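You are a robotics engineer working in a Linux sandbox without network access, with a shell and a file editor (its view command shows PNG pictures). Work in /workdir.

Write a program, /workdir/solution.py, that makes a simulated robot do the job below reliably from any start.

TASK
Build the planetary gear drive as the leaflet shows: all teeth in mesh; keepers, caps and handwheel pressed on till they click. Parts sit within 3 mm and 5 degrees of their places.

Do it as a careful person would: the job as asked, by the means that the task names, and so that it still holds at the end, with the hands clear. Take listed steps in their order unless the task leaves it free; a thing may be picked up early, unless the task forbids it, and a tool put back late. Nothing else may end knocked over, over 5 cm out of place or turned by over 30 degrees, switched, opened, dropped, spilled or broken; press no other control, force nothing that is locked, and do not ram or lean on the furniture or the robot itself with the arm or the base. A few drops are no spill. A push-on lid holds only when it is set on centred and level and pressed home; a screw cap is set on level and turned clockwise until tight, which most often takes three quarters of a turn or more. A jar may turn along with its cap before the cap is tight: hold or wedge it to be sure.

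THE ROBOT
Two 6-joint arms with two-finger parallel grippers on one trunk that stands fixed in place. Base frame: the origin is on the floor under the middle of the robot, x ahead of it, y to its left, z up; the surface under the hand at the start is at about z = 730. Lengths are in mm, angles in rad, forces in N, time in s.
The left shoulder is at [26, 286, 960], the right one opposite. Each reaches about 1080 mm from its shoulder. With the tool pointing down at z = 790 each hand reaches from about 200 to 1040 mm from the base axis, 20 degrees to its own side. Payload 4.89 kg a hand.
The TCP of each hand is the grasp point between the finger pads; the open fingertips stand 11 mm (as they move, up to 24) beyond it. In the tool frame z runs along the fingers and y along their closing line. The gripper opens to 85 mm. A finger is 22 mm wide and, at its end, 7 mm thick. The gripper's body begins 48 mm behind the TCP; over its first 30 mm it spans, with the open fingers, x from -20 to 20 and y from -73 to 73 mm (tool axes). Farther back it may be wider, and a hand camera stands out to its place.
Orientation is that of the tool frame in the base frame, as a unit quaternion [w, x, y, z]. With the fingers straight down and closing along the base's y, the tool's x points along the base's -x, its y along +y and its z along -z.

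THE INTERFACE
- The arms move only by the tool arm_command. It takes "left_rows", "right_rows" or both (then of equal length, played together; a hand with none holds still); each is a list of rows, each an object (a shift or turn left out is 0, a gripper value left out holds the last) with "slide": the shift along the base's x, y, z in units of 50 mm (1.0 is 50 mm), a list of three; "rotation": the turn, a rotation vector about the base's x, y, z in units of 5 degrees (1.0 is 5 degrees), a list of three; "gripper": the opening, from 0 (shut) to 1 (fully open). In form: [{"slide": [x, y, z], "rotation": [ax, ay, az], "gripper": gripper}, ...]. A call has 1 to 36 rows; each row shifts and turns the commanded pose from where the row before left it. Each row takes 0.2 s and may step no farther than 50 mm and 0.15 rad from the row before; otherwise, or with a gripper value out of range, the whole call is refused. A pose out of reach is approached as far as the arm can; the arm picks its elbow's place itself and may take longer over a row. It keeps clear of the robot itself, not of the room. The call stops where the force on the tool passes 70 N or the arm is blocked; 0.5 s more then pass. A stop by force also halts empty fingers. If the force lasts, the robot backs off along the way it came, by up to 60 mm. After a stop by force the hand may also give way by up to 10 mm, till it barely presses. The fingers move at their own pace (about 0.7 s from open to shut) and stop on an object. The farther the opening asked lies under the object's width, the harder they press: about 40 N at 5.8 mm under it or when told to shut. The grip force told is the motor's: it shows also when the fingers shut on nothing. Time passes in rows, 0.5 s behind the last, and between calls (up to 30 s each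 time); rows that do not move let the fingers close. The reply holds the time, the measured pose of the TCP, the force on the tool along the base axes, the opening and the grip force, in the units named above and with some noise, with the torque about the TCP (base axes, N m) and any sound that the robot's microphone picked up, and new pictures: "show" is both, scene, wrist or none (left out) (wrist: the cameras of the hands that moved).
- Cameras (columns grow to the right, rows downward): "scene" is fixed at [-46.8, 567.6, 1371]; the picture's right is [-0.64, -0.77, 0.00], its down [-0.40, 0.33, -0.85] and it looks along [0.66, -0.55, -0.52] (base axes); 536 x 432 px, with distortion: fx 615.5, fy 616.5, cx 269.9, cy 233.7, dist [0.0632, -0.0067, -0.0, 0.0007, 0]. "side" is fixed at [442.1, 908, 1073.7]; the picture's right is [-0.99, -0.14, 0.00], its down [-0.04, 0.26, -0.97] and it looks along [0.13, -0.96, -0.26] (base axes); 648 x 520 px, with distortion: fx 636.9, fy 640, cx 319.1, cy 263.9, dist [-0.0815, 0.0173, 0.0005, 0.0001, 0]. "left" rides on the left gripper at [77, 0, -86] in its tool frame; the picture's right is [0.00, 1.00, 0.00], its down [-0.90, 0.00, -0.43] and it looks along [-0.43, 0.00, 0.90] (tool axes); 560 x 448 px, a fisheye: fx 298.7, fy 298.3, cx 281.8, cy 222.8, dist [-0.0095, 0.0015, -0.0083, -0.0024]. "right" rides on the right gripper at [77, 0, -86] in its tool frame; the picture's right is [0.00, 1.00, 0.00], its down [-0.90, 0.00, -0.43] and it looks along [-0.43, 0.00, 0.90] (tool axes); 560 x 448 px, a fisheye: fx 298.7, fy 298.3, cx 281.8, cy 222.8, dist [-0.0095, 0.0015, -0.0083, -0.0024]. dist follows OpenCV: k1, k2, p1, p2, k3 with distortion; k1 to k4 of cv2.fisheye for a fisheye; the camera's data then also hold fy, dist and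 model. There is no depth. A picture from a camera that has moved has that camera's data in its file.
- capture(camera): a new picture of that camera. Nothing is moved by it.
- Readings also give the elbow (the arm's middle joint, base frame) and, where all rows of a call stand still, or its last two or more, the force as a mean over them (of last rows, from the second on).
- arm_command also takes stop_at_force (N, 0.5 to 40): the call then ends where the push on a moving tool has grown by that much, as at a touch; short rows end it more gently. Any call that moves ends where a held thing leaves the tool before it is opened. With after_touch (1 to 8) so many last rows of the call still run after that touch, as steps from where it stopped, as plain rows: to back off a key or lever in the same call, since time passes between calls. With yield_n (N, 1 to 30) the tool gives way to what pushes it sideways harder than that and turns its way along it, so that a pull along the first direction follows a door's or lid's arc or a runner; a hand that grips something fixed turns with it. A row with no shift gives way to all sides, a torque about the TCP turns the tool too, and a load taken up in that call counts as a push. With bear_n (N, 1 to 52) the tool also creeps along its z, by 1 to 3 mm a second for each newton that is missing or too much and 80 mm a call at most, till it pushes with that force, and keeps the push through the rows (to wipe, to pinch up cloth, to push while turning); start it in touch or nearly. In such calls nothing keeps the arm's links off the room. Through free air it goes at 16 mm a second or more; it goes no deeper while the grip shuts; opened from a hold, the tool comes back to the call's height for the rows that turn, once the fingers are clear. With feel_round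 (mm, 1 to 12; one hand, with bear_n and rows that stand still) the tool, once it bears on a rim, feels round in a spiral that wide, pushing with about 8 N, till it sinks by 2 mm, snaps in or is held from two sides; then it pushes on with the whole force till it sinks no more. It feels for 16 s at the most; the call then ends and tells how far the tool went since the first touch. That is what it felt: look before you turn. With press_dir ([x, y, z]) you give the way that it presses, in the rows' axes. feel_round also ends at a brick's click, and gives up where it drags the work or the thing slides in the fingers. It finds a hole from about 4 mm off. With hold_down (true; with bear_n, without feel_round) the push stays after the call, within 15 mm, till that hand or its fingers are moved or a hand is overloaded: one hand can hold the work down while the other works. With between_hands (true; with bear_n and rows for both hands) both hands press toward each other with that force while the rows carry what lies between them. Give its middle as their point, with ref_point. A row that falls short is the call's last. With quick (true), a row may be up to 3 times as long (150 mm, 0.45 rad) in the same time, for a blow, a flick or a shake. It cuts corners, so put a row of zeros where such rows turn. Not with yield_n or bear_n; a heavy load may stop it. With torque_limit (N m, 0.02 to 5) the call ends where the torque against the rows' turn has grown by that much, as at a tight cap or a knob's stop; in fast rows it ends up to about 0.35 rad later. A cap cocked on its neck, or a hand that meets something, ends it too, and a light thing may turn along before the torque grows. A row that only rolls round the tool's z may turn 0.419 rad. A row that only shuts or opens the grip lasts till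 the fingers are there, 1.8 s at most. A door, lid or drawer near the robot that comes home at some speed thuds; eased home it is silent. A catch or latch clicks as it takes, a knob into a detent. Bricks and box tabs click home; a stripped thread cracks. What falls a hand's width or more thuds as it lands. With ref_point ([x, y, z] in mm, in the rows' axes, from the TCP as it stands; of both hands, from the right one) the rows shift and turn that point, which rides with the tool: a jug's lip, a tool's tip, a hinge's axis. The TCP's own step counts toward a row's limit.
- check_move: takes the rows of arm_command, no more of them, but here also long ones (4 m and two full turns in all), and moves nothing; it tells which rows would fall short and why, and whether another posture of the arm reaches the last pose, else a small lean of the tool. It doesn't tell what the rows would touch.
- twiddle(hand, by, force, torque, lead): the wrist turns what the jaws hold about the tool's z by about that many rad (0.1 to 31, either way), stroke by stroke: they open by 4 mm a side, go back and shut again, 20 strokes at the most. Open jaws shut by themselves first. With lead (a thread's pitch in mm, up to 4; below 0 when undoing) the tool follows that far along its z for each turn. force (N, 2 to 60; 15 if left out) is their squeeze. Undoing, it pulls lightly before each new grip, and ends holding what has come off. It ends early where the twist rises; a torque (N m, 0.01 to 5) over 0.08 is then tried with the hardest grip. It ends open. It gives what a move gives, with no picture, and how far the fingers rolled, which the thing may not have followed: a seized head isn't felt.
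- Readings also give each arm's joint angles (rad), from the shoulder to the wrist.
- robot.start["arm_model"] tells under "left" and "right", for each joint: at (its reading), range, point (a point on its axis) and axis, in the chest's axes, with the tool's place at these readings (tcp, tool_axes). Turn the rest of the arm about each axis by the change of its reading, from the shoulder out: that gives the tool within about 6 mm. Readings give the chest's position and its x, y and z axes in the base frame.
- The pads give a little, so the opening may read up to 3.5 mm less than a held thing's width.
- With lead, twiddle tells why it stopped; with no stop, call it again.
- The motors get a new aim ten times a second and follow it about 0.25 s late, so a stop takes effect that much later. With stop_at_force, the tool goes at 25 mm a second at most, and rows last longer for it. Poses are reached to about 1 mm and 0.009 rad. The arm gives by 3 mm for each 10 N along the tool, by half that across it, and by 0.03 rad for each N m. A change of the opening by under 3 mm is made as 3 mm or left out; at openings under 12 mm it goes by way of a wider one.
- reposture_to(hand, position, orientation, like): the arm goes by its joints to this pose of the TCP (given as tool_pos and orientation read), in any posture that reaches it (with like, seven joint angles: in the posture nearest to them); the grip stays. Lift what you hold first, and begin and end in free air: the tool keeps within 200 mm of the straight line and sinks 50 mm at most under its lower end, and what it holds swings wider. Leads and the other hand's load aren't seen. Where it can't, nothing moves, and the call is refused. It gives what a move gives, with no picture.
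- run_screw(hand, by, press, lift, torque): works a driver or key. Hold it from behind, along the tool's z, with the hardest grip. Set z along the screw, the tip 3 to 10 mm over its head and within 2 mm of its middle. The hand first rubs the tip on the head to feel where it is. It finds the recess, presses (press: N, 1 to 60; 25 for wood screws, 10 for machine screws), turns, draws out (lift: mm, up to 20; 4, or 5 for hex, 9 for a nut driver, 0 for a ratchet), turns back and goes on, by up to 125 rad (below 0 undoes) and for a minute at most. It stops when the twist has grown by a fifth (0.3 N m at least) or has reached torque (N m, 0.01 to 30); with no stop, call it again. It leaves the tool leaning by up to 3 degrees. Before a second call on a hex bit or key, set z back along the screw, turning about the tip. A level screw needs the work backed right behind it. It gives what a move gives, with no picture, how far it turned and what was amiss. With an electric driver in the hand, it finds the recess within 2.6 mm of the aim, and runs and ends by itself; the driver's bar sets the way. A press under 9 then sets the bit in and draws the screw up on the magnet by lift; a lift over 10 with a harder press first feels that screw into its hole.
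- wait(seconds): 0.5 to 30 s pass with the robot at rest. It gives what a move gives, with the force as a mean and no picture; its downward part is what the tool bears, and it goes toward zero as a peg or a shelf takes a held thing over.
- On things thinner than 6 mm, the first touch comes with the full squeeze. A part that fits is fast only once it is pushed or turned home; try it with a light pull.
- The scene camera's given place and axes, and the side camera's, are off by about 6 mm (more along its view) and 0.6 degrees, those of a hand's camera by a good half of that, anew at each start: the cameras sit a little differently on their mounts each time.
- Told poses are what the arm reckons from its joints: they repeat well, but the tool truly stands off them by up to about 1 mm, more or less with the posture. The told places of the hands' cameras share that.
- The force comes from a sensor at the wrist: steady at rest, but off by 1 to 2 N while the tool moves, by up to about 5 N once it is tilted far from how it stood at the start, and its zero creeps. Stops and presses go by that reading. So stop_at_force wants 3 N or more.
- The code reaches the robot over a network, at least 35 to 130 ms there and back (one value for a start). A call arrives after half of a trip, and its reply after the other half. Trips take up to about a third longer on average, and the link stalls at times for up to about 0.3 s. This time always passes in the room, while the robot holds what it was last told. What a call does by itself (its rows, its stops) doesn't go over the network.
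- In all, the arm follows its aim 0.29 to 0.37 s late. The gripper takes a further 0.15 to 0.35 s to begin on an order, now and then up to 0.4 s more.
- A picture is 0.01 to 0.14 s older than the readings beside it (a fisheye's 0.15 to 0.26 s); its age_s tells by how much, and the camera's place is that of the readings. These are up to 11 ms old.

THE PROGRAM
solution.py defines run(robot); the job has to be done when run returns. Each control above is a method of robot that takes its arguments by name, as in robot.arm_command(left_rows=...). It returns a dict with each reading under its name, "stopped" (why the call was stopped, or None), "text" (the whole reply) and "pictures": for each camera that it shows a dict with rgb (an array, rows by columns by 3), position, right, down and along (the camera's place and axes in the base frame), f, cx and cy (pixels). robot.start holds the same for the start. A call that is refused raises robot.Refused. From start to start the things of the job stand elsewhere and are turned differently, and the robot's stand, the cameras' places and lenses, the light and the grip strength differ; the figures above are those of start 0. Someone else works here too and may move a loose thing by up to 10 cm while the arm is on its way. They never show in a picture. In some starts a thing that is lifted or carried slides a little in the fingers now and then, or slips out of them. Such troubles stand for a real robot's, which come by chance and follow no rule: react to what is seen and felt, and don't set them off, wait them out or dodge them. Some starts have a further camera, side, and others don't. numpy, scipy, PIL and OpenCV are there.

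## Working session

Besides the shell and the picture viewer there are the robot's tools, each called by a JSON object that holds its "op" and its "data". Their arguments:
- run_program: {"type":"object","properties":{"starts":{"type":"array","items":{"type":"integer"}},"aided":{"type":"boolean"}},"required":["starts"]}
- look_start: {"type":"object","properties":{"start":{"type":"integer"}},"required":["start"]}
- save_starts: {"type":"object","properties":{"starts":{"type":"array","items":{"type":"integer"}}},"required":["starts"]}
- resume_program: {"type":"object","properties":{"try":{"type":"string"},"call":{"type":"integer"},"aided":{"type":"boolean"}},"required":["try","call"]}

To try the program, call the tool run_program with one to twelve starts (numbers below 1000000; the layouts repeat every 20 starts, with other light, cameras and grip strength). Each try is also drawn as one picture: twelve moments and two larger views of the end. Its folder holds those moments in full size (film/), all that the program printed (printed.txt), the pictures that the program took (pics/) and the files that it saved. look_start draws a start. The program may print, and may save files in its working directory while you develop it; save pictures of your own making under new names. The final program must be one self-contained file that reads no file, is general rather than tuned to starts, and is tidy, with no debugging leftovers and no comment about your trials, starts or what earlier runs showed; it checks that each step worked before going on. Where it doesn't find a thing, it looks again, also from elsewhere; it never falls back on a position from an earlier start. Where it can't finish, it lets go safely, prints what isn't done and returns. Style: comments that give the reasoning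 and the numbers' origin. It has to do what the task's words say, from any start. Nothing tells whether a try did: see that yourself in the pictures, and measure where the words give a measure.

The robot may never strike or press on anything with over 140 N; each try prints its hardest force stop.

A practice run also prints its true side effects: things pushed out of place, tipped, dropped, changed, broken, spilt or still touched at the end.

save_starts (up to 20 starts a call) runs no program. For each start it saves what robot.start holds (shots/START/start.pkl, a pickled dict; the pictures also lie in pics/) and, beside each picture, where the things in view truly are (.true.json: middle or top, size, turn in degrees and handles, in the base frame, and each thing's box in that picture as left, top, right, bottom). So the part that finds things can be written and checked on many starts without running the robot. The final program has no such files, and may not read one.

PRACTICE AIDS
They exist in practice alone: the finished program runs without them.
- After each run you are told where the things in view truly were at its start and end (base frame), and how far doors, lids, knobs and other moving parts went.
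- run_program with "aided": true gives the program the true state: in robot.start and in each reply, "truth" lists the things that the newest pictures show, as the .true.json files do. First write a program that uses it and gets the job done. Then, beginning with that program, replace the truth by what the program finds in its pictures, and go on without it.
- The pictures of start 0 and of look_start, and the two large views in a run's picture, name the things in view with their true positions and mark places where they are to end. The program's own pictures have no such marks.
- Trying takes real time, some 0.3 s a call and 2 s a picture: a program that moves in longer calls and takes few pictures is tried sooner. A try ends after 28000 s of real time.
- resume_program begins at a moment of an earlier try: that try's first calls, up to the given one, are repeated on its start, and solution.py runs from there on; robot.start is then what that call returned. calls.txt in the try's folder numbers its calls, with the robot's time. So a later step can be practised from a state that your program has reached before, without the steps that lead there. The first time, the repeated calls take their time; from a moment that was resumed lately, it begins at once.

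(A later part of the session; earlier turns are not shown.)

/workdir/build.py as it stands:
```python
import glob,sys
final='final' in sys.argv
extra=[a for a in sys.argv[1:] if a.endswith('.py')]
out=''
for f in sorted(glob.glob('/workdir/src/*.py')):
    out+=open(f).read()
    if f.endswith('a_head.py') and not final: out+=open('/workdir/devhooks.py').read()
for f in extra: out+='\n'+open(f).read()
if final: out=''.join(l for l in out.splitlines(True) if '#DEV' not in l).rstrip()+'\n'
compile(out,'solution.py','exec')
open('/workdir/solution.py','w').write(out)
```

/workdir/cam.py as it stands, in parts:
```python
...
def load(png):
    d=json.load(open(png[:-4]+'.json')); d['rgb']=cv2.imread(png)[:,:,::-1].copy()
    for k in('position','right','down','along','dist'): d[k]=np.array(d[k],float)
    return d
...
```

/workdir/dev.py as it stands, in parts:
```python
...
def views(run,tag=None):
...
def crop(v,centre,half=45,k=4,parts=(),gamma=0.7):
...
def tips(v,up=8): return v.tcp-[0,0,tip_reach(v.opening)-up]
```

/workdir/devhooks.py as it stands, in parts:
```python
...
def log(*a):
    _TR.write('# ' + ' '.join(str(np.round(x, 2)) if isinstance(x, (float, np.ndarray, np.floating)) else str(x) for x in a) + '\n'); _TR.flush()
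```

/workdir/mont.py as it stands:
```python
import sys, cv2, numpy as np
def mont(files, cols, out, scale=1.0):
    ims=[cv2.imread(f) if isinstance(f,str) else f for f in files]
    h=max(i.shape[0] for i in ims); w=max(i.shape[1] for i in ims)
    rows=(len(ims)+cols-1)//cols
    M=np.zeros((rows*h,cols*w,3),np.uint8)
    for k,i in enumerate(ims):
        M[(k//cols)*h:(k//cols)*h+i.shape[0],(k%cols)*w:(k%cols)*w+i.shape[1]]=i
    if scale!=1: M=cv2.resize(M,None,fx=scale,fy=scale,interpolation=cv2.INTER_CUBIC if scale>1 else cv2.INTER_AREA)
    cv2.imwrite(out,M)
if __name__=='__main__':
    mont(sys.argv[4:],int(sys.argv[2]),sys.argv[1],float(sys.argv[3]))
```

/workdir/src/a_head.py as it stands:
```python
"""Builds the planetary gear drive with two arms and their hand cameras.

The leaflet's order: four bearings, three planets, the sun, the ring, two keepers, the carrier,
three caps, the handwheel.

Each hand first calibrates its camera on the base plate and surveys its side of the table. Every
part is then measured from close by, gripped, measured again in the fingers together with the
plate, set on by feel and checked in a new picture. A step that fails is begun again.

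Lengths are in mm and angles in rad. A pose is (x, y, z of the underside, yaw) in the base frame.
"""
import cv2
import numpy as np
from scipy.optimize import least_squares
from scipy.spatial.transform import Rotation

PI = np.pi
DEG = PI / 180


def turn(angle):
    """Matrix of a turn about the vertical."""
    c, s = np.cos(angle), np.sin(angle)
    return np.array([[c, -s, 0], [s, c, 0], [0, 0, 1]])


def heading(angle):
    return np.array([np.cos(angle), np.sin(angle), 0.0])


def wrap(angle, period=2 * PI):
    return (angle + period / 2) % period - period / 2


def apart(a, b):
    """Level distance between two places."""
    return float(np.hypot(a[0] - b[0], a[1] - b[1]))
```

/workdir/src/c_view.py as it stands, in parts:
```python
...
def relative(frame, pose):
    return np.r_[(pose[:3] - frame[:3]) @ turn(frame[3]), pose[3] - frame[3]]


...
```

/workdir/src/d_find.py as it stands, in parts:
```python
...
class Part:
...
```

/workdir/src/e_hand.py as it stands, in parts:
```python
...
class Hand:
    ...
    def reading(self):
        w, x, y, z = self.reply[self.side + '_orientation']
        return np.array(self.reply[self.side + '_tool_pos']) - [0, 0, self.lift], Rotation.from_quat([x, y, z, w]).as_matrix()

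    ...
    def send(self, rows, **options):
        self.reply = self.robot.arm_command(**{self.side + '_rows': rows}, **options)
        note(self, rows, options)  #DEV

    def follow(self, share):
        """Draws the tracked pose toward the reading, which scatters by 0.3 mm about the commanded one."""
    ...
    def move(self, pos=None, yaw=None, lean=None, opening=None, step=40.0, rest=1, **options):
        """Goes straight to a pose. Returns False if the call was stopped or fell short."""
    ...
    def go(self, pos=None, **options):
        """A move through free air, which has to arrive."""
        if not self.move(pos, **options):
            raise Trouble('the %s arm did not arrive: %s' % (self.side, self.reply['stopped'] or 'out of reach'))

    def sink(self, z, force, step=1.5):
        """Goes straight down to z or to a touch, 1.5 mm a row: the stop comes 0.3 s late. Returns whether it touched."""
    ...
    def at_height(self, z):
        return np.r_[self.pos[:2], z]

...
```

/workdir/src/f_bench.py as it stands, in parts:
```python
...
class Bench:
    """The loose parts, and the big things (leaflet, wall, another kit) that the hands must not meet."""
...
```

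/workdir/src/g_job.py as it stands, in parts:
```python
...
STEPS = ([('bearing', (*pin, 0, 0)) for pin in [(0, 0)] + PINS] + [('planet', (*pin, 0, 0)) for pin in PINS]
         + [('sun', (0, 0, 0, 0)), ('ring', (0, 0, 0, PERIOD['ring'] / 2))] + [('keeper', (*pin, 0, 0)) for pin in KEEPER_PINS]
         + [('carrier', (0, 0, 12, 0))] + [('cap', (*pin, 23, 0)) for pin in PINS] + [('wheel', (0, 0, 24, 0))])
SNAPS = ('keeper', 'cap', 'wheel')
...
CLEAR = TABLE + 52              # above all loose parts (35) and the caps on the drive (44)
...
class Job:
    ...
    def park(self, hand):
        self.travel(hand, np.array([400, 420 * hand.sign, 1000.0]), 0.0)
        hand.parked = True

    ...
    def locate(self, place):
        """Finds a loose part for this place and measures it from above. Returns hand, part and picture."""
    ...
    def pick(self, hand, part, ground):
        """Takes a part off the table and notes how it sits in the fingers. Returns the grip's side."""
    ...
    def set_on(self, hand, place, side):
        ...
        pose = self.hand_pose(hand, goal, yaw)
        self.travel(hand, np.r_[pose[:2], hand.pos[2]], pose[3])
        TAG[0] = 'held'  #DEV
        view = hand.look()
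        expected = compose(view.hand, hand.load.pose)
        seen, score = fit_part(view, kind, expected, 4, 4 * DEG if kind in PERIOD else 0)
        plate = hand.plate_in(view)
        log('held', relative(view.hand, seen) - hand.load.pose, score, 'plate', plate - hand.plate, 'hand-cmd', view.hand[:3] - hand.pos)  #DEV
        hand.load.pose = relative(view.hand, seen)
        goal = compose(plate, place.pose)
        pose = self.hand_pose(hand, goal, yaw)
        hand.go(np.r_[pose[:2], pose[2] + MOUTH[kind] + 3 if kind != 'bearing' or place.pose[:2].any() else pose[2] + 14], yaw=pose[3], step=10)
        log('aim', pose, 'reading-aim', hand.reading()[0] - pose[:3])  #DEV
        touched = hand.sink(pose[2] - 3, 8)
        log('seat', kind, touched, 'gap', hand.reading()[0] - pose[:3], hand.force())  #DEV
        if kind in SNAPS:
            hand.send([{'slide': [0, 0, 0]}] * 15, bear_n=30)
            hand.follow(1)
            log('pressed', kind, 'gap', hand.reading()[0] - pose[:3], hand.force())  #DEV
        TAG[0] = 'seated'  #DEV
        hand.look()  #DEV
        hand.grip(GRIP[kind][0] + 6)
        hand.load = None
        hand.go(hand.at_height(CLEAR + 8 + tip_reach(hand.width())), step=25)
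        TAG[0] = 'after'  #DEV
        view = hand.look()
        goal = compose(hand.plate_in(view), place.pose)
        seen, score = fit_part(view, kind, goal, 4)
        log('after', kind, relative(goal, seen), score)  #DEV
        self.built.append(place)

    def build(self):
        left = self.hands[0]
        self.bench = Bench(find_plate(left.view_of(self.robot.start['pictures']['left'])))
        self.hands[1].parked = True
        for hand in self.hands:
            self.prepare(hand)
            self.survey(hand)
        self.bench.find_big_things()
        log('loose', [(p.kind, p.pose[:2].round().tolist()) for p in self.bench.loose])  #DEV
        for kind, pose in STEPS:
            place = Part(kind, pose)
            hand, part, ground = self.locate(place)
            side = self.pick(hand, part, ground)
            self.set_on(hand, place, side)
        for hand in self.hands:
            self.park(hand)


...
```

View /workdir/v/a.png

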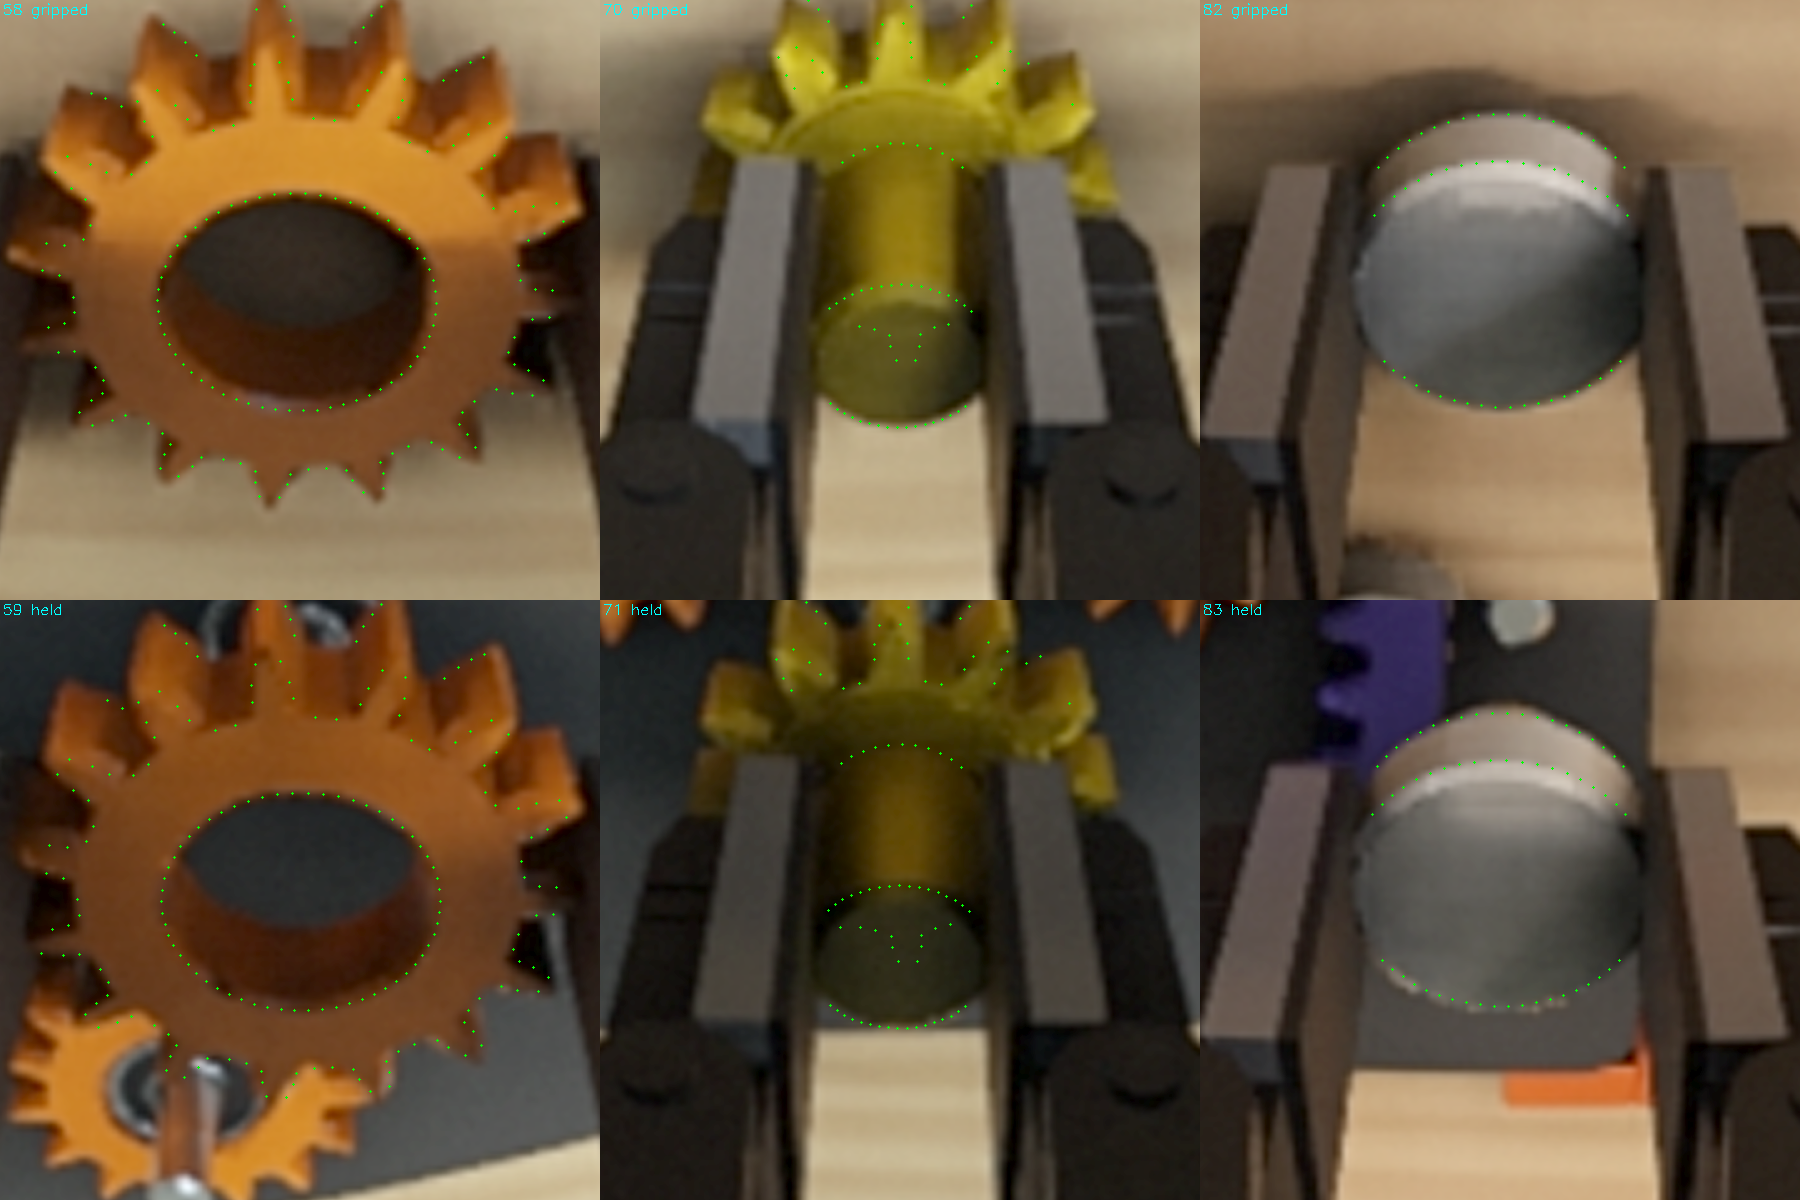

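```bash
cd /workdir && cat >> devhooks.py <<'E'
def checkpoint(job, k):
    hs = [{a: b for a, b in h.__dict__.items() if a not in ('robot', 'reply', 'load')} for h in job.hands]
    b = dict(job.bench.__dict__, loose=[(p.kind, p.pose, p.quality) for p in job.bench.loose])
    b['wood'] = b['wood'].astype(np.float16); b['looks'] = b['looks'].astype(np.float16); b['rise'] = b['rise'].astype(np.float32)
    import gzip
    _pk.dump((hs, b, [(p.kind, p.pose) for p in job.built], _N[0]), gzip.open('state%d.gz' % k, 'wb'))
    log('STEP', k, 'after call', _N[0])
def restore(job, path):
    import gzip
    hs, b, built, n = _pk.load(gzip.open(path, 'rb')); _N[0] = n
    for h, d in zip(job.hands, hs): h.__dict__.update(d)
    job.bench = Bench(b['plate']); job.bench.__dict__.update(b); job.bench.loose = [Part(*p) for p in b['loose']]
    for a in ('wood', 'looks', 'rise'): setattr(job.bench, a, b[a].astype(float))
    job.built = [Part(*p) for p in built]
E
python3 - <<'E'
p='/workdir/src/g_job.py'; s=open(p).read()
s=s.replace("""            place = Part(kind, pose)
            hand, part""","""            checkpoint(self, len(self.built))  #DEV
            place = Part(kind, pose)
            hand, part""")
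s=s.replace("""        hand.load.pose = relative(view.hand, seen)
        goal""","""        goal""")
s=s.replace("""            hand.send([{'slide': [0, 0, 0]}] * 15, bear_n=30)
            hand.follow(1)
""","""            for force in (8, 14, 20, 26, 32):
                hand.send([{'slide': [0, 0, 0]}] * 6, bear_n=force)
            hand.follow(1)
""")
s=s.replace("""        hand.go(hand.at_height(CLEAR + 8 +""","""        hand.follow(1)
        hand.move(hand.pos + [0, 0, 5])
        hand.go(hand.at_height(CLEAR + 8 +""")
open(p,'w').write(s)
E
python3 build.py; head -5 runs/008_start0/calls.txt; tail -3 runs/008_start0/calls.txt
```

```text
1 2.6 s arm_command
2 4.2 s arm_command
3 6.7 s arm_command
4 7.9 s arm_command
5 9.5 s arm_command
233 445.4 s arm_command
234 447.6 s arm_command
235 449.0 s arm_command
```

{"op": "run_program", "data": {"starts": [0]}}

```text
start 0: the program ran to its end; ended at 461 s after 249 calls; force stops 0; side effects: none; picture: runs/009_start0/film.png
truly, at the start (base frame, mm): ball bearing middle [614.0, 181.0, 735.0], turned 120.0 degrees; ball bearing middle [763.0, -57.0, 735.0], turned -80.0 degrees; ball bearing middle [479.0, 103.0, 735.0], turned -42.0 degrees; ball bearing middle [447.0, -228.0, 735.0], turned -120.0 degrees; planet gear middle [588.0, -167.0, 736.0], turned 30.0 degrees; planet gear middle [793.0, 72.0, 736.0], turned 77.0 degrees; planet gear middle [716.0, 351.0, 736.0], turned 88.0 degrees; sun gear middle [503.0, 266.0, 747.0], turned 26.0 degrees; ring gear middle [743.0, 213.0, 736.0], turned -100.0 degrees; planet carrier middle [719.0, -325.0, 735.0], turned -111.0 degrees; pin cap middle [515.0, 40.0, 736.0], turned -169.0 degrees; pin cap middle [473.0, 12.0, 736.0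], turned -160.0 degrees; pin cap middle [766.0, -233.0, 736.0], turned 82.0 degrees; ribbed handwheel middle [752.0, -168.0, 738.0], turned -95.0 degrees; ring keeper middle [620.0, -332.0, 740.0], turned -124.0 degrees; ring keeper middle [815.0, -217.0, 740.0], turned 174.0 degrees
truly, at the end (base frame, mm): ball bearing middle [666.0, 9.0, 743.0], turned 125.0 degrees; ball bearing middle [605.0, -25.0, 743.0], turned -70.0 degrees; ball bearing middle [626.0, 10.0, 743.0], turned -41.0 degrees; ball bearing middle [606.0, 45.0, 743.0], turned -130.0 degrees; planet gear middle [667.0, 10.0, 744.0], turned 23.0 degrees; planet gear middle [605.0, -25.0, 744.0], turned 96.0 degrees; planet gear middle [606.0, 45.0, 744.0], turned 71.0 degrees; sun gear middle [626.0, 10.0, 755.0], turned 31.0 degrees; ring gear middle [626.0, 10.0, 744.0], turned -129.0 degrees; planet carrier middle [719.0, -325.0, 735.0], turned -111.0 degrees; pin cap middle [515.0, 40.0, 736.0], turned -169.0 degrees; pin cap middle [473.0, 12.0, 736.0], turned -160.0 degrees; pin cap middle [766.0, -233.0, 736.0], turned 82.0 degrees; ribbed handwheel middle [752.0, -168.0, 738.0], turned -95.0 degrees; ring keeper middle [625.0, 93.0, 749.0], turned -124.0 degrees; ring keeper middle [815.0, -217.0, 740.0], turned 174.0 degrees
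plate score 0.98374176
cal left [  0.23  -0.09  -2.39   0.07  -0.13   0.45 625.22  10.05  -0.01  -0.12] 1413 0.13 0.3082352941175941
cal right [  2.58   1.55   1.96   0.08  -0.14  -0.13 624.98   9.87  -0.09  -0.07] 1398 0.11 -0.6388235294117521
Not done: the right arm did not arrive: out of reach
```

```bash
cd /workdir; sed -n '/STEP 9/,$p' runs/009_start0/trace.txt | grep -E "^#|stopped|bear_n" | cut -c1-330 | sed 's/stopped in row.*as far along as the tool got/STOP/'
```

```text
# STEP 9 after call 226
# grip keeper 1 [ 620.12 -332.34  768.01    0.  ] merit 5.0
# hover keeper [ 620.12 -332.34  730.      0.  ] near-over [-0.44  0.14  0.    0.  ] 0.71
# gripped 25.5 held [ -0.63   0.33 -36.17   0.  ] moved [-0.31 -0.1   0.    0.  ] 0.62
# grip keeper 1 [625.05  92.87 776.01  -0.  ] merit 5.0
# held [-0.17 -0.14  0.    0.  ] 0.46 plate [ 0.34 -0.03  0.29  0.  ] hand-cmd [ 0.08 -0.11 -1.07]
# aim [626.01  92.5  774.47  -0.  ] reading-aim [-0.51 -0.1  15.37]
240 t445 r n14 {'stop_at_force': 8} pos[625.7   92.8  782.84] yaw-0 F[0.3, 0.3, 0.0] M[-0.04, 0.06, 0.0] w25.5 g39 STOP
# seat keeper True gap [-0.31  0.3   8.37] [0.3 0.3 0. ]
241 t447 r n6 {'bear_n': 8} pos[625.3   92.9  775.84] yaw-0 F[-3.1, -0.9, 7.2] M[0.0, -0.14, 0.02] w25.5 g39 
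242 t449 r n6 {'bear_n': 14} pos[625.4   92.9  775.74] yaw-0 F[-6.1, -0.6, 13.4] M[-0.04, -0.01, 0.01] w25.5 g39 
243 t451 r n6 {'bear_n': 20} pos[625.2   92.7  774.84] yaw-0 F[-7.5, -2.4, 19.6] M[-0.05, 0.04, -0.01] w25.5 g39 heard: snap
244 t453 r n6 {'bear_n': 26} pos[625.2   92.7  774.84] yaw-0 F[-9.1, -3.2, 25.9] M[-0.11, 0.07, -0.01] w25.5 g39 
245 t455 r n6 {'bear_n': 32} pos[625.3   92.8  774.74] yaw-0 F[-10.7, -4.5, 31.9] M[-0.13, 0.1, -0.02] w25.5 g39 
# pressed keeper gap [-0.71  0.3   0.27] [-10.7  -4.5  31.9]
```

```bash
cd /workdir; tail -12 runs/009_start0/trace.txt | cut -c1-300; ls runs/009_start0; cat src/g_job.py | sed -n '/def set_on/,$p'
```

```text
# seat keeper True gap [-0.31  0.3   8.37] [0.3 0.3 0. ]
241 t447 r n6 {'bear_n': 8} pos[625.3   92.9  775.84] yaw-0 F[-3.1, -0.9, 7.2] M[0.0, -0.14, 0.02] w25.5 g39 
242 t449 r n6 {'bear_n': 14} pos[625.4   92.9  775.74] yaw-0 F[-6.1, -0.6, 13.4] M[-0.04, -0.01, 0.01] w25.5 g39 
243 t451 r n6 {'bear_n': 20} pos[625.2   92.7  774.84] yaw-0 F[-7.5, -2.4, 19.6] M[-0.05, 0.04, -0.01] w25.5 g39 heard: snap
244 t453 r n6 {'bear_n': 26} pos[625.2   92.7  774.84] yaw-0 F[-9.1, -3.2, 25.9] M[-0.11, 0.07, -0.01] w25.5 g39 
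245 t455 r n6 {'bear_n': 32} pos[625.3   92.8  774.74] yaw-0 F[-10.7, -4.5, 31.9] M[-0.13, 0.1, -0.02] w25.5 g39 
# pressed keeper gap [-0.71  0.3   0.27] [-10.7  -4.5  31.9]
246 t456 r n1  pos[625.2   92.8  774.74] yaw-0 F[-10.8, -4.5, 31.9] M[-0.11, 0.1, -0.02] w25.5 g39 
   view 84
247 t458 r n1  pos[625.2   92.8  774.84] yaw-0 F[-1.1, -0.4, 0.3] M[0.05, -0.15, 0.01] w32.5 g0 
248 t460 r n2  pos[625.6   92.3  773.14] yaw-0 F[-5.4, -1.3, 19.1] M[-0.5, 0.17, -0.06] w33.1 g3 
249 t461 r n3  pos[625.7   92.4  804.54] yaw-0 F[-1.2, 0.0, -0.1] M[-0.02, -0.16, -0.02] w32.5 g0 
calls.txt
film
film.png
pics
printed.txt
solution.py
state0.gz
state1.gz
state2.gz
state3.gz
state4.gz
state5.gz
state6.gz
state7.gz
state8.gz
state9.gz
trace.txt
views.pkl
    def set_on(self, hand, place, side):
        kind = place.kind
        goal = compose(hand.plate, place.pose)
        yaw = self.best_grip(hand, Part(kind, goal), self.drive(hand.plate), 3, (side,))[1][3]
        pose = self.hand_pose(hand, goal, yaw)
        self.travel(hand, np.r_[pose[:2], hand.pos[2]], pose[3])
        TAG[0] = 'held'  #DEV
        view = hand.look()
        expected = compose(view.hand, hand.load.pose)
        seen, score = fit_part(view, kind, expected, 4, 4 * DEG if kind in PERIOD else 0)
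        plate = hand.plate_in(view)
        log('held', relative(view.hand, seen) - hand.load.pose, score, 'plate', plate - hand.plate, 'hand-cmd', view.hand[:3] - hand.pos)  #DEV
        goal = compose(plate, place.pose)
        pose = self.hand_pose(hand, goal, yaw)
        hand.go(np.r_[pose[:2], pose[2] + MOUTH[kind] + 3 if kind != 'bearing' or place.pose[:2].any() else pose[2] + 14], yaw=pose[3], step=10)
        log('aim', pose, 'reading-aim', hand.reading()[0] - pose[:3])  #DEV
        touched = hand.sink(pose[2] - 3, 8)
        log('seat', kind, touched, 'gap', hand.reading()[0] - pose[:3], hand.force())  #DEV
        if kind in SNAPS:
            for force in (8, 14, 20, 26, 32):
                hand.send([{'slide': [0, 0, 0]}] * 6, bear_n=force)
            hand.follow(1)
            log('pressed', kind, 'gap', hand.reading()[0] - pose[:3], hand.force())  #DEV
        TAG[0] = 'seated'  #DEV
        hand.look()  #DEV
        hand.grip(GRIP[kind][0] + 6)
        hand.load = None
        hand.follow(1)
        hand.move(hand.pos + [0, 0, 5])
        hand.go(hand.at_height(CLEAR + 8 + tip_reach(hand.width())), step=25)
        TAG[0] = 'after'  #DEV
        view = hand.look()
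        goal = compose(hand.plate_in(view), place.pose)
        seen, score = fit_part(view, kind, goal, 4)
        log('after', kind, relative(goal, seen), score)  #DEV
        self.built.append(place)

    def build(self):
        left = self.hands[0]
        self.bench = Bench(find_plate(left.view_of(self.robot.start['pictures']['left'])))
        self.hands[1].parked = True
        for hand in self.hands:
            self.prepare(hand)
            self.survey(hand)
        self.bench.find_big_things()
        log('loose', [(p.kind, p.pose[:2].round().tolist()) for p in self.bench.loose])  #DEV
        for kind, pose in STEPS:
            checkpoint(self, len(self.built))  #DEV
            place = Part(kind, pose)
            hand, part, ground = self.locate(place)
            side = self.pick(hand, part, ground)
            self.set_on(hand, place, side)
        for hand in self.hands:
            self.park(hand)


MOUTH = {'bearing': 32, 'planet': 14, 'sun': 14, 'ring': 14, 'keeper': 13, 'carrier': 24, 'cap': 11, 'wheel': 13}


def run(robot):
    try:
        Job(robot).build()
    except Trouble as trouble:
        print('Not done:', trouble)
```

```bash
cd /workdir && python3 - <<'E'
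p='/workdir/src/g_job.py'; s=open(p).read()
a=s.index("        touched = hand.sink(pose[2] - 3, 8)"); b=s.index("        TAG[0] = 'seated'")
s=s[:a]+'''        gap = 100
        for _ in range(5):
            hand.sink(pose[2] - 10, 8)
            before, gap = gap, hand.reading()[0][2] - pose[2]
            log('seat', kind, 'gap', hand.reading()[0] - pose[:3], hand.force())  #DEV
            if gap < 1 or before - gap < 0.7:
                break
        if kind in SNAPS:
            for force in (22, 32):
                hand.sink(hand.pos[2] - 25, force)
                log('pressed', kind, 'gap', hand.reading()[0] - pose[:3], hand.force(), {k: v for k, v in hand.reply.items() if k[:4] not in ('left', 'righ', 'ches', 'text', 'pict')})  #DEV
'''+s[b:]
s=s.replace("""        hand.follow(1)
        hand.move(hand.pos + [0, 0, 5])
""","")
open(p,'w').write(s)
E
cat > t_res.py <<'E'
def run(robot):
    job = Job(robot); restore(job, RESUME)
    try:
        for kind, pose in STEPS[len(job.built):]:
            checkpoint(job, len(job.built))
            place = Part(kind, pose)
            hand, part, ground = job.locate(place)
            side = job.pick(hand, part, ground)
            job.set_on(hand, place, side)
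        for hand in job.hands: job.park(hand)
    except Trouble as trouble:
        print('Not done:', trouble)
E
echo "RESUME='/workdir/runs/009_start0/state9.gz'" > t_res_at.py; python3 build.py t_res.py t_res_at.py
cat > tr.sh <<'E'
#!/bin/bash
# tr.sh RUN [from-step]
sed -n "/STEP ${2:-0} /,\$p" runs/$1/trace.txt | grep -E "^#|stopped|bear_n|heard|reach" | sed 's/stopped in row.*as far along as the tool got/STOP/' | cut -c1-${3:-260}
E
chmod +x tr.sh
```

```text
(no output)
```

{"op": "resume_program", "data": {"try": "009_start0", "call": 226}}

```text
start 0: the program ran to its end; ended at 682 s after 140 calls; force stops 0; side effects: none; picture: runs/010_start0/film.png
truly, at the start (base frame, mm): ball bearing middle [614.0, 181.0, 735.0], turned 120.0 degrees; ball bearing middle [763.0, -57.0, 735.0], turned -80.0 degrees; ball bearing middle [479.0, 103.0, 735.0], turned -42.0 degrees; ball bearing middle [447.0, -228.0, 735.0], turned -120.0 degrees; planet gear middle [588.0, -167.0, 736.0], turned 30.0 degrees; planet gear middle [793.0, 72.0, 736.0], turned 77.0 degrees; planet gear middle [716.0, 351.0, 736.0], turned 88.0 degrees; sun gear middle [503.0, 266.0, 747.0], turned 26.0 degrees; ring gear middle [743.0, 213.0, 736.0], turned -100.0 degrees; planet carrier middle [719.0, -325.0, 735.0], turned -111.0 degrees; pin cap middle [515.0, 40.0, 736.0], turned -169.0 degrees; pin cap middle [473.0, 12.0, 736.0], turned -160.0 degrees; pin cap middle [766.0, -233.0, 736.0], turned 82.0 degrees; ribbed handwheel middle [752.0, -168.0, 738.0], turned -95.0 degrees; ring keeper middle [620.0, -332.0, 740.0], turned -124.0 degrees; ring keeper middle [815.0, -217.0, 740.0], turned 174.0 degrees
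truly, at the end (base frame, mm): ball bearing middle [666.0, 9.0, 743.0], turned 125.0 degrees; ball bearing middle [605.0, -25.0, 743.0], turned -72.0 degrees; ball bearing middle [626.0, 9.0, 743.0], turned -41.0 degrees; ball bearing middle [606.0, 45.0, 743.0], turned -130.0 degrees; planet gear middle [667.0, 9.0, 744.0], turned 24.0 degrees; planet gear middle [605.0, -25.0, 744.0], turned 95.0 degrees; planet gear middle [606.0, 45.0, 744.0], turned 72.0 degrees; sun gear middle [626.0, 9.0, 755.0], turned 29.0 degrees; ring gear middle [626.0, 10.0, 744.0], turned -129.0 degrees; planet carrier middle [636.0, 10.0, 754.0], turned -90.0 degrees; pin cap middle [605.0, -25.0, 767.0], turned -169.0 degrees; pin cap middle [605.0, 45.0, 767.0], turned -160.0 degrees; pin cap middle [666.0, 10.0, 767.0], turned 81.0 degrees; ribbed handwheel middle [626.0, 9.0, 770.0], turned -96.0 degrees; ring keeper middle [625.0, 93.0, 749.0], turned -124.0 degrees; ring keeper middle [625.0, -73.0, 749.0], turned 173.0 degrees
```

```bash
cd /workdir; ls runs | tail -2; ./tr.sh $(ls runs | tail -1) 9
```

```text
009_start0
010_start0
# STEP 9 after call 226
# grip keeper 1 [ 619.9  -332.21  768.01    0.  ] merit 5.0
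# hover keeper [ 619.9  -332.21  730.      0.  ] near-over [-0.39  0.1   0.    0.  ] 0.71
# gripped 25.5 held [ -0.51   0.29 -36.65  -0.  ] moved [0.05 0.16 0.   0.  ] 0.61
# grip keeper 1 [625.05  92.87 776.01  -0.  ] merit 5.0
# held [-0.2  -0.16  0.    0.  ] 0.48 plate [ 0.5  -0.43  0.38  0.  ] hand-cmd [-0.   -0.34 -1.09]
# aim [626.02  92.15 775.04  -0.  ] reading-aim [-0.32 -0.25 16.  ]
240 t445 r n19 {'stop_at_force': 8} pos[625.8   91.9  786.84] yaw-0 F[-0.5, 0.5, 0.3] M[-0.07, -0.06, -0.01] w25.5 g39 STOP
# seat keeper gap [-0.22 -0.25 11.8 ] [-0.5  0.5  0.3]
241 t447 r n16 {'stop_at_force': 8} pos[625.9   92.4  783.54] yaw-0 F[-0.1, 0.3, 1.0] M[-0.01, 0.05, 0.01] w25.5 g39 STOP
# seat keeper gap [-0.12  0.25  8.5 ] [-0.1  0.3  1. ]
242 t448 r n14 {'stop_at_force': 8} pos[625.6   92.6  783.54] yaw-0 F[-0.8, 0.2, 1.4] M[0.0, 0.0, 0.0] w25.5 g38 STOP
# seat keeper gap [-0.42  0.45  8.5 ] [-0.8  0.2  1.4]
243 t452 r n18 {'stop_at_force': 22} pos[625.5   92.6  775.04] yaw-0 F[-1.1, 0.0, 1.4] M[0.04, -0.19, -0.01] w25.5 g39 heard: snap | STOP
# pressed keeper gap [-0.52  0.45  0.  ] [-1.1  0.   1.4] {'stopped': "STOP"}
244 t455 r n18 {'stop_at_force': 32} pos[625.6   92.6  774.94] yaw-0 F[-3.9, 0.8, 4.0] M[0.05, -0.11, -0.02] w25.5 g39 STOP
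# pressed keeper gap [-0.42  0.45 -0.1 ] [-3.9  0.8  4. ] {'stopped': "STOP"}
# after keeper [-0.61  0.27  0.    0.  ] 0.73
# STEP 10 after call 248
# grip keeper 1 [ 814.6  -216.5   768.01    0.  ] merit 5.0
# hover keeper [ 814.6 -216.5  730.     0. ] near-over [-0.19 -0.05  0.    0.  ] 0.76
# gripped 25.5 held [ -0.42   0.2  -36.94  -0.  ] moved [-0.2  0.5  0.   0. ] 0.6
# grip keeper 1 [624.91 -73.13 776.01  -0.  ] merit 5.0
# held [-0.05 -0.05  0.    0.  ] 0.48 plate [ 0.39 -0.93  0.17 -0.  ] hand-cmd [ 0.55 -0.86 -0.82]
# aim [625.69 -74.26 775.1   -0.  ] reading-aim [-0.09 -0.04 15.74]
261 t484 r n19 {'stop_at_force': 8} pos[625.7  -73.9  784.54] yaw-0 F[-0.9, 0.8, 0.8] M[-0.09, -0.09, 0.0] w25.5 g40 STOP
# seat keeper gap [0.01 0.36 9.44] [-0.9  0.8  0.8]
262 t485 r n14 {'stop_at_force': 8} pos[625.5  -73.7  784.24] yaw-0 F[-0.9, 0.9, 1.3] M[-0.07, -0.08, 0.0] w25.5 g40 STOP
# seat keeper gap [-0.19  0.56  9.14] [-0.9  0.9  1.3]
263 t488 r n18 {'stop_at_force': 22} pos[626.2  -73.8  775.64] yaw-0 F[-1.9, 0.1, 1.3] M[0.04, -0.25, 0.02] w25.5 g39 heard: snap | STOP
# pressed keeper gap [0.51 0.46 0.54] [-1.9  0.1  1.3] {'stopped': "STOP"}
264 t491 r n18 {'stop_at_force': 32} pos[626.   -73.8  775.54] yaw-0 F[-1.4, 0.2, 1.3] M[0.06, -0.29, 0.03] w25.5 g39 STOP
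# pressed keeper gap [0.31 0.46 0.44] [-1.4  0.2  1.3] {'stopped': "STOP"}
# after keeper [-0.19  0.25  0.    0.  ] 0.78
# STEP 11 after call 268
# grip carrier 1 [ 706.36 -304.11  750.07    0.16] merit 4.84
# hover carrier [ 709.2  -321.18  730.      1.74] near-over [-0.17  0.    0.    0.  ] 0.69
# gripped 65.2 held [ -0.5  -17.02 -19.63   1.59] moved [0.4  0.24 0.   0.02] 0.54
# grip carrier 1 [616.34  24.86 770.07   0.52] merit 4.48
# held [ 0.04 -0.02  0.   -0.  ] 0.52 plate [ 0.39 -0.45  0.08  0.  ] hand-cmd [ 0.66 -0.81 -0.89]
# aim [617.55  24.54 769.71   0.51] reading-aim [-0.05 -0.54 27.13]
281 t522 r n26 {'stop_at_force': 8} pos[617.    24.6  769.64] yaw29 F[-1.3, 1.0, 0.6] M[-0.08, -0.09, 0.05] w64.7 g39 STOP
# seat carrier gap [-0.55  0.06 -0.07] [-1.3  1.   0.6]
# after carrier [-0.4  -0.62  0.   -0.  ] 0.49
# STEP 12 after call 285
# grip cap 1 [ 765.28 -232.16  756.89    0.  ] merit 5.0
# hover cap [ 765.28 -232.16  730.      0.  ] near-over [-0.1  -0.44  0.    0.  ] 0.66
# gripped 15.9 held [ -0.67   0.16 -25.56  -0.  ] moved [-0.05  0.05  0.    0.  ] 0.37
# grip cap 1 [665.48   9.83 787.89  -0.  ] merit 4.14
# held [0.22 0.4  0.   0.  ] 0.41 plate [ 0.32 -0.29  0.15  0.  ] hand-cmd [ 0.38  0.04 -0.64]
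# aim [666.47   9.4  786.72  -0.  ] reading-aim [-0.07  0.7  13.52]
298 t553 r n17 {'stop_at_force': 8} pos[666.     9.7  786.64] yaw-0 F[-2.0, -1.6, -0.4] M[0.08, -0.15, 0.02] w15.9 g34 heard: snap | STOP
# seat cap gap [-0.47  0.3  -0.08] [-2.  -1.6 -0.4]
299 t555 r n18 {'stop_at_force': 22} pos[666.1    9.7  786.54] yaw-0 F[-1.2, -0.7, 0.6] M[0.07, -0.18, 0.03] w15.9 g34 STOP
# pressed cap gap [-0.37  0.3  -0.18] [-1.2 -0.7  0.6] {'stopped': "STOP"}
300 t559 r n18 {'stop_at_force': 32} pos[666.5    9.8  784.24] yaw-0 F[-2.3, -0.5, 4.4] M[-0.05, -0.16, 0.04] w15.9 g35 STOP
# pressed cap gap [ 0.03  0.4  -2.48] [-2.3 -0.5  4.4] {'stopped': "STOP"}
# after cap [-0.94  0.21  0.    0.  ] 0.53
# STEP 13 after call 304
# grip cap 1 [472.41  13.2  756.89   0.  ] merit 5.0
# hover cap [472.41  13.2  730.     0.  ] near-over [ 0.41 -0.78  0.    0.  ] 0.59
# gripped 15.9 held [  0.36  -0.16 -27.29   0.01] moved [-0.3  -0.18  0.    0.  ] 0.4
# grip cap 1 [604.97  45.13 787.89  -0.  ] merit 4.14
# held [-0.1   0.29  0.    0.  ] 0.3 plate [ 0.71 -0.3  -0.14 -0.  ] hand-cmd [-0.15  0.19  0.41]
# aim [605.34  44.99 788.14  -0.  ] reading-aim [-0.24 -0.09 13.75]
318 t593 l n17 {'stop_at_force': 8} pos[604.9   44.7  788.69] yaw-0 F[-1.7, 0.3, 1.3] M[-0.07, -0.21, 0.0] w15.9 g34 STOP
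# seat cap gap [-0.44 -0.29  0.55] [-1.7  0.3  1.3]
319 t595 l n18 {'stop_at_force': 22} pos[604.7   44.6  786.79] yaw-0 F[-0.9, 0.2, 0.2] M[-0.08, -0.24, -0.01] w15.9 g34 heard: snap | STOP
# pressed cap gap [-0.64 -0.39 -1.35] [-0.9  0.2  0.2] {'stopped': "STOP"}
320 t598 l n18 {'stop_at_force': 32} pos[605.4   44.6  783.89] yaw-0 F[-1.9, 0.5, 2.2] M[-0.1, -0.22, -0.01] w15.9 g33 STOP
# pressed cap gap [ 0.06 -0.39 -4.25] [-1.9  0.5  2.2] {'stopped': "STOP"}
# after cap [-0.86  0.41  0.    0.  ] 0.44
# STEP 14 after call 324
# grip cap 1 [514.88  40.37 756.89   0.  ] merit 5.0
# hover cap [514.88  40.37 730.     0.  ] near-over [0.13 0.2  0.   0.  ] 0.59
# gripped 15.9 held [ -0.24   0.05 -26.74   0.  ] moved [ 0.12 -0.4   0.    0.  ] 0.4
# grip cap 1 [604.97 -25.02 787.89  -0.  ] merit 4.14
# held [ 0.12 -0.16  0.    0.  ] 0.24 plate [ 0.77 -0.3   0.11  0.  ] hand-cmd [-0.06  0.52 -0.24]
# aim [605.99 -25.38 787.85  -0.  ] reading-aim [-0.29  0.08 13.75]
337 t626 l n17 {'stop_at_force': 8} pos[605.5  -25.7  787.59] yaw-0 F[-1.3, 0.4, 1.6] M[-0.05, -0.11, -0.02] w15.9 g33 STOP
# seat cap gap [-0.49 -0.32 -0.25] [-1.3  0.4  1.6]
338 t628 l n18 {'stop_at_force': 22} pos[605.5  -25.6  785.39] yaw-0 F[-0.4, 0.1, 0.2] M[-0.05, -0.16, -0.04] w15.9 g33 heard: snap | STOP
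# pressed cap gap [-0.49 -0.22 -2.45] [-0.4  0.1  0.2] {'stopped': "STOP"}
339 t632 l n18 {'stop_at_force': 32} pos[605.8  -25.7  783.89] yaw-0 F[-0.7, 0.2, 1.6] M[0.03, -0.13, -0.03] w15.9 g33 STOP
# pressed cap gap [-0.19 -0.32 -3.95] [-0.7  0.2  1.6] {'stopped': "STOP"}
# after cap [-0.92  0.18  0.    0.  ] 0.4
# STEP 15 after call 343
# grip wheel 1 [ 751.56 -166.96  755.3     0.  ] merit 5.0
# hover wheel [ 751.56 -166.96  730.      0.  ] near-over [-0.21  0.    0.    0.  ] 0.45
# gripped 43.5 held [ -0.95   0.3  -23.65   0.  ] moved [ 0.07 -0.7   0.    0.  ] 0.39
# grip wheel 1 [624.98   9.87 787.3   -0.  ] merit 1.57
# held [-0.05  0.05  0.   -0.  ] 0.32 plate [ 0.54 -0.51  0.12 -0.  ] hand-cmd [ 0.61 -0.57 -1.15]
# aim [626.46   9.06 785.77  -0.  ] reading-aim [-0.36  0.24 16.17]
357 t664 r n19 {'stop_at_force': 8} pos[626.6    9.5  787.84] yaw-0 F[-1.4, -0.3, 1.9] M[0.07, -0.16, 0.02] w43.5 g34 STOP
# seat wheel gap [0.14 0.44 2.07] [-1.4 -0.3  1.9]
358 t666 r n10 {'stop_at_force': 8} pos[626.6    9.6  787.84] yaw-0 F[-1.6, -0.5, 2.4] M[0.1, -0.18, 0.01] w43.5 g35 STOP
# seat wheel gap [0.14 0.54 2.07] [-1.6 -0.5  2.4]
359 t669 r n18 {'stop_at_force': 22} pos[626.4    9.6  784.54] yaw-0 F[-0.8, -0.4, 1.3] M[0.05, -0.07, 0.02] w43.5 g34 heard: snap | STOP
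# pressed wheel gap [-0.06  0.54 -1.23] [-0.8 -0.4  1.3] {'stopped': "STOP"}
360 t672 r n18 {'stop_at_force': 32} pos[627.1    9.7  782.34] yaw-0 F[-1.7, 0.2, 1.3] M[0.03, -0.25, 0.02] w43.5 g34 STOP
# pressed wheel gap [ 0.64  0.64 -3.43] [-1.7  0.2  1.3] {'stopped': "STOP"}
# after wheel [-0.28 -0.28  0.    0.  ] 0.31
```

View /workdir/runs/010_start0/film.png

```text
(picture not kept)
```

```bash
cd /workdir && python3 -c "
from dev import *
V=views('010_start0')
S=[v for v in V if v.info['tag'] in('gripped','held','seated','after')]
sel=S[8:12]+S[12:16]+S[20:24]+S[24:28]
mont([crop(v,tips(v,8 if v.info['tag']!='after' else -20),75,3) for v in sel],4,'v/a.png',0.85)
"
```

```text
(no output)
```

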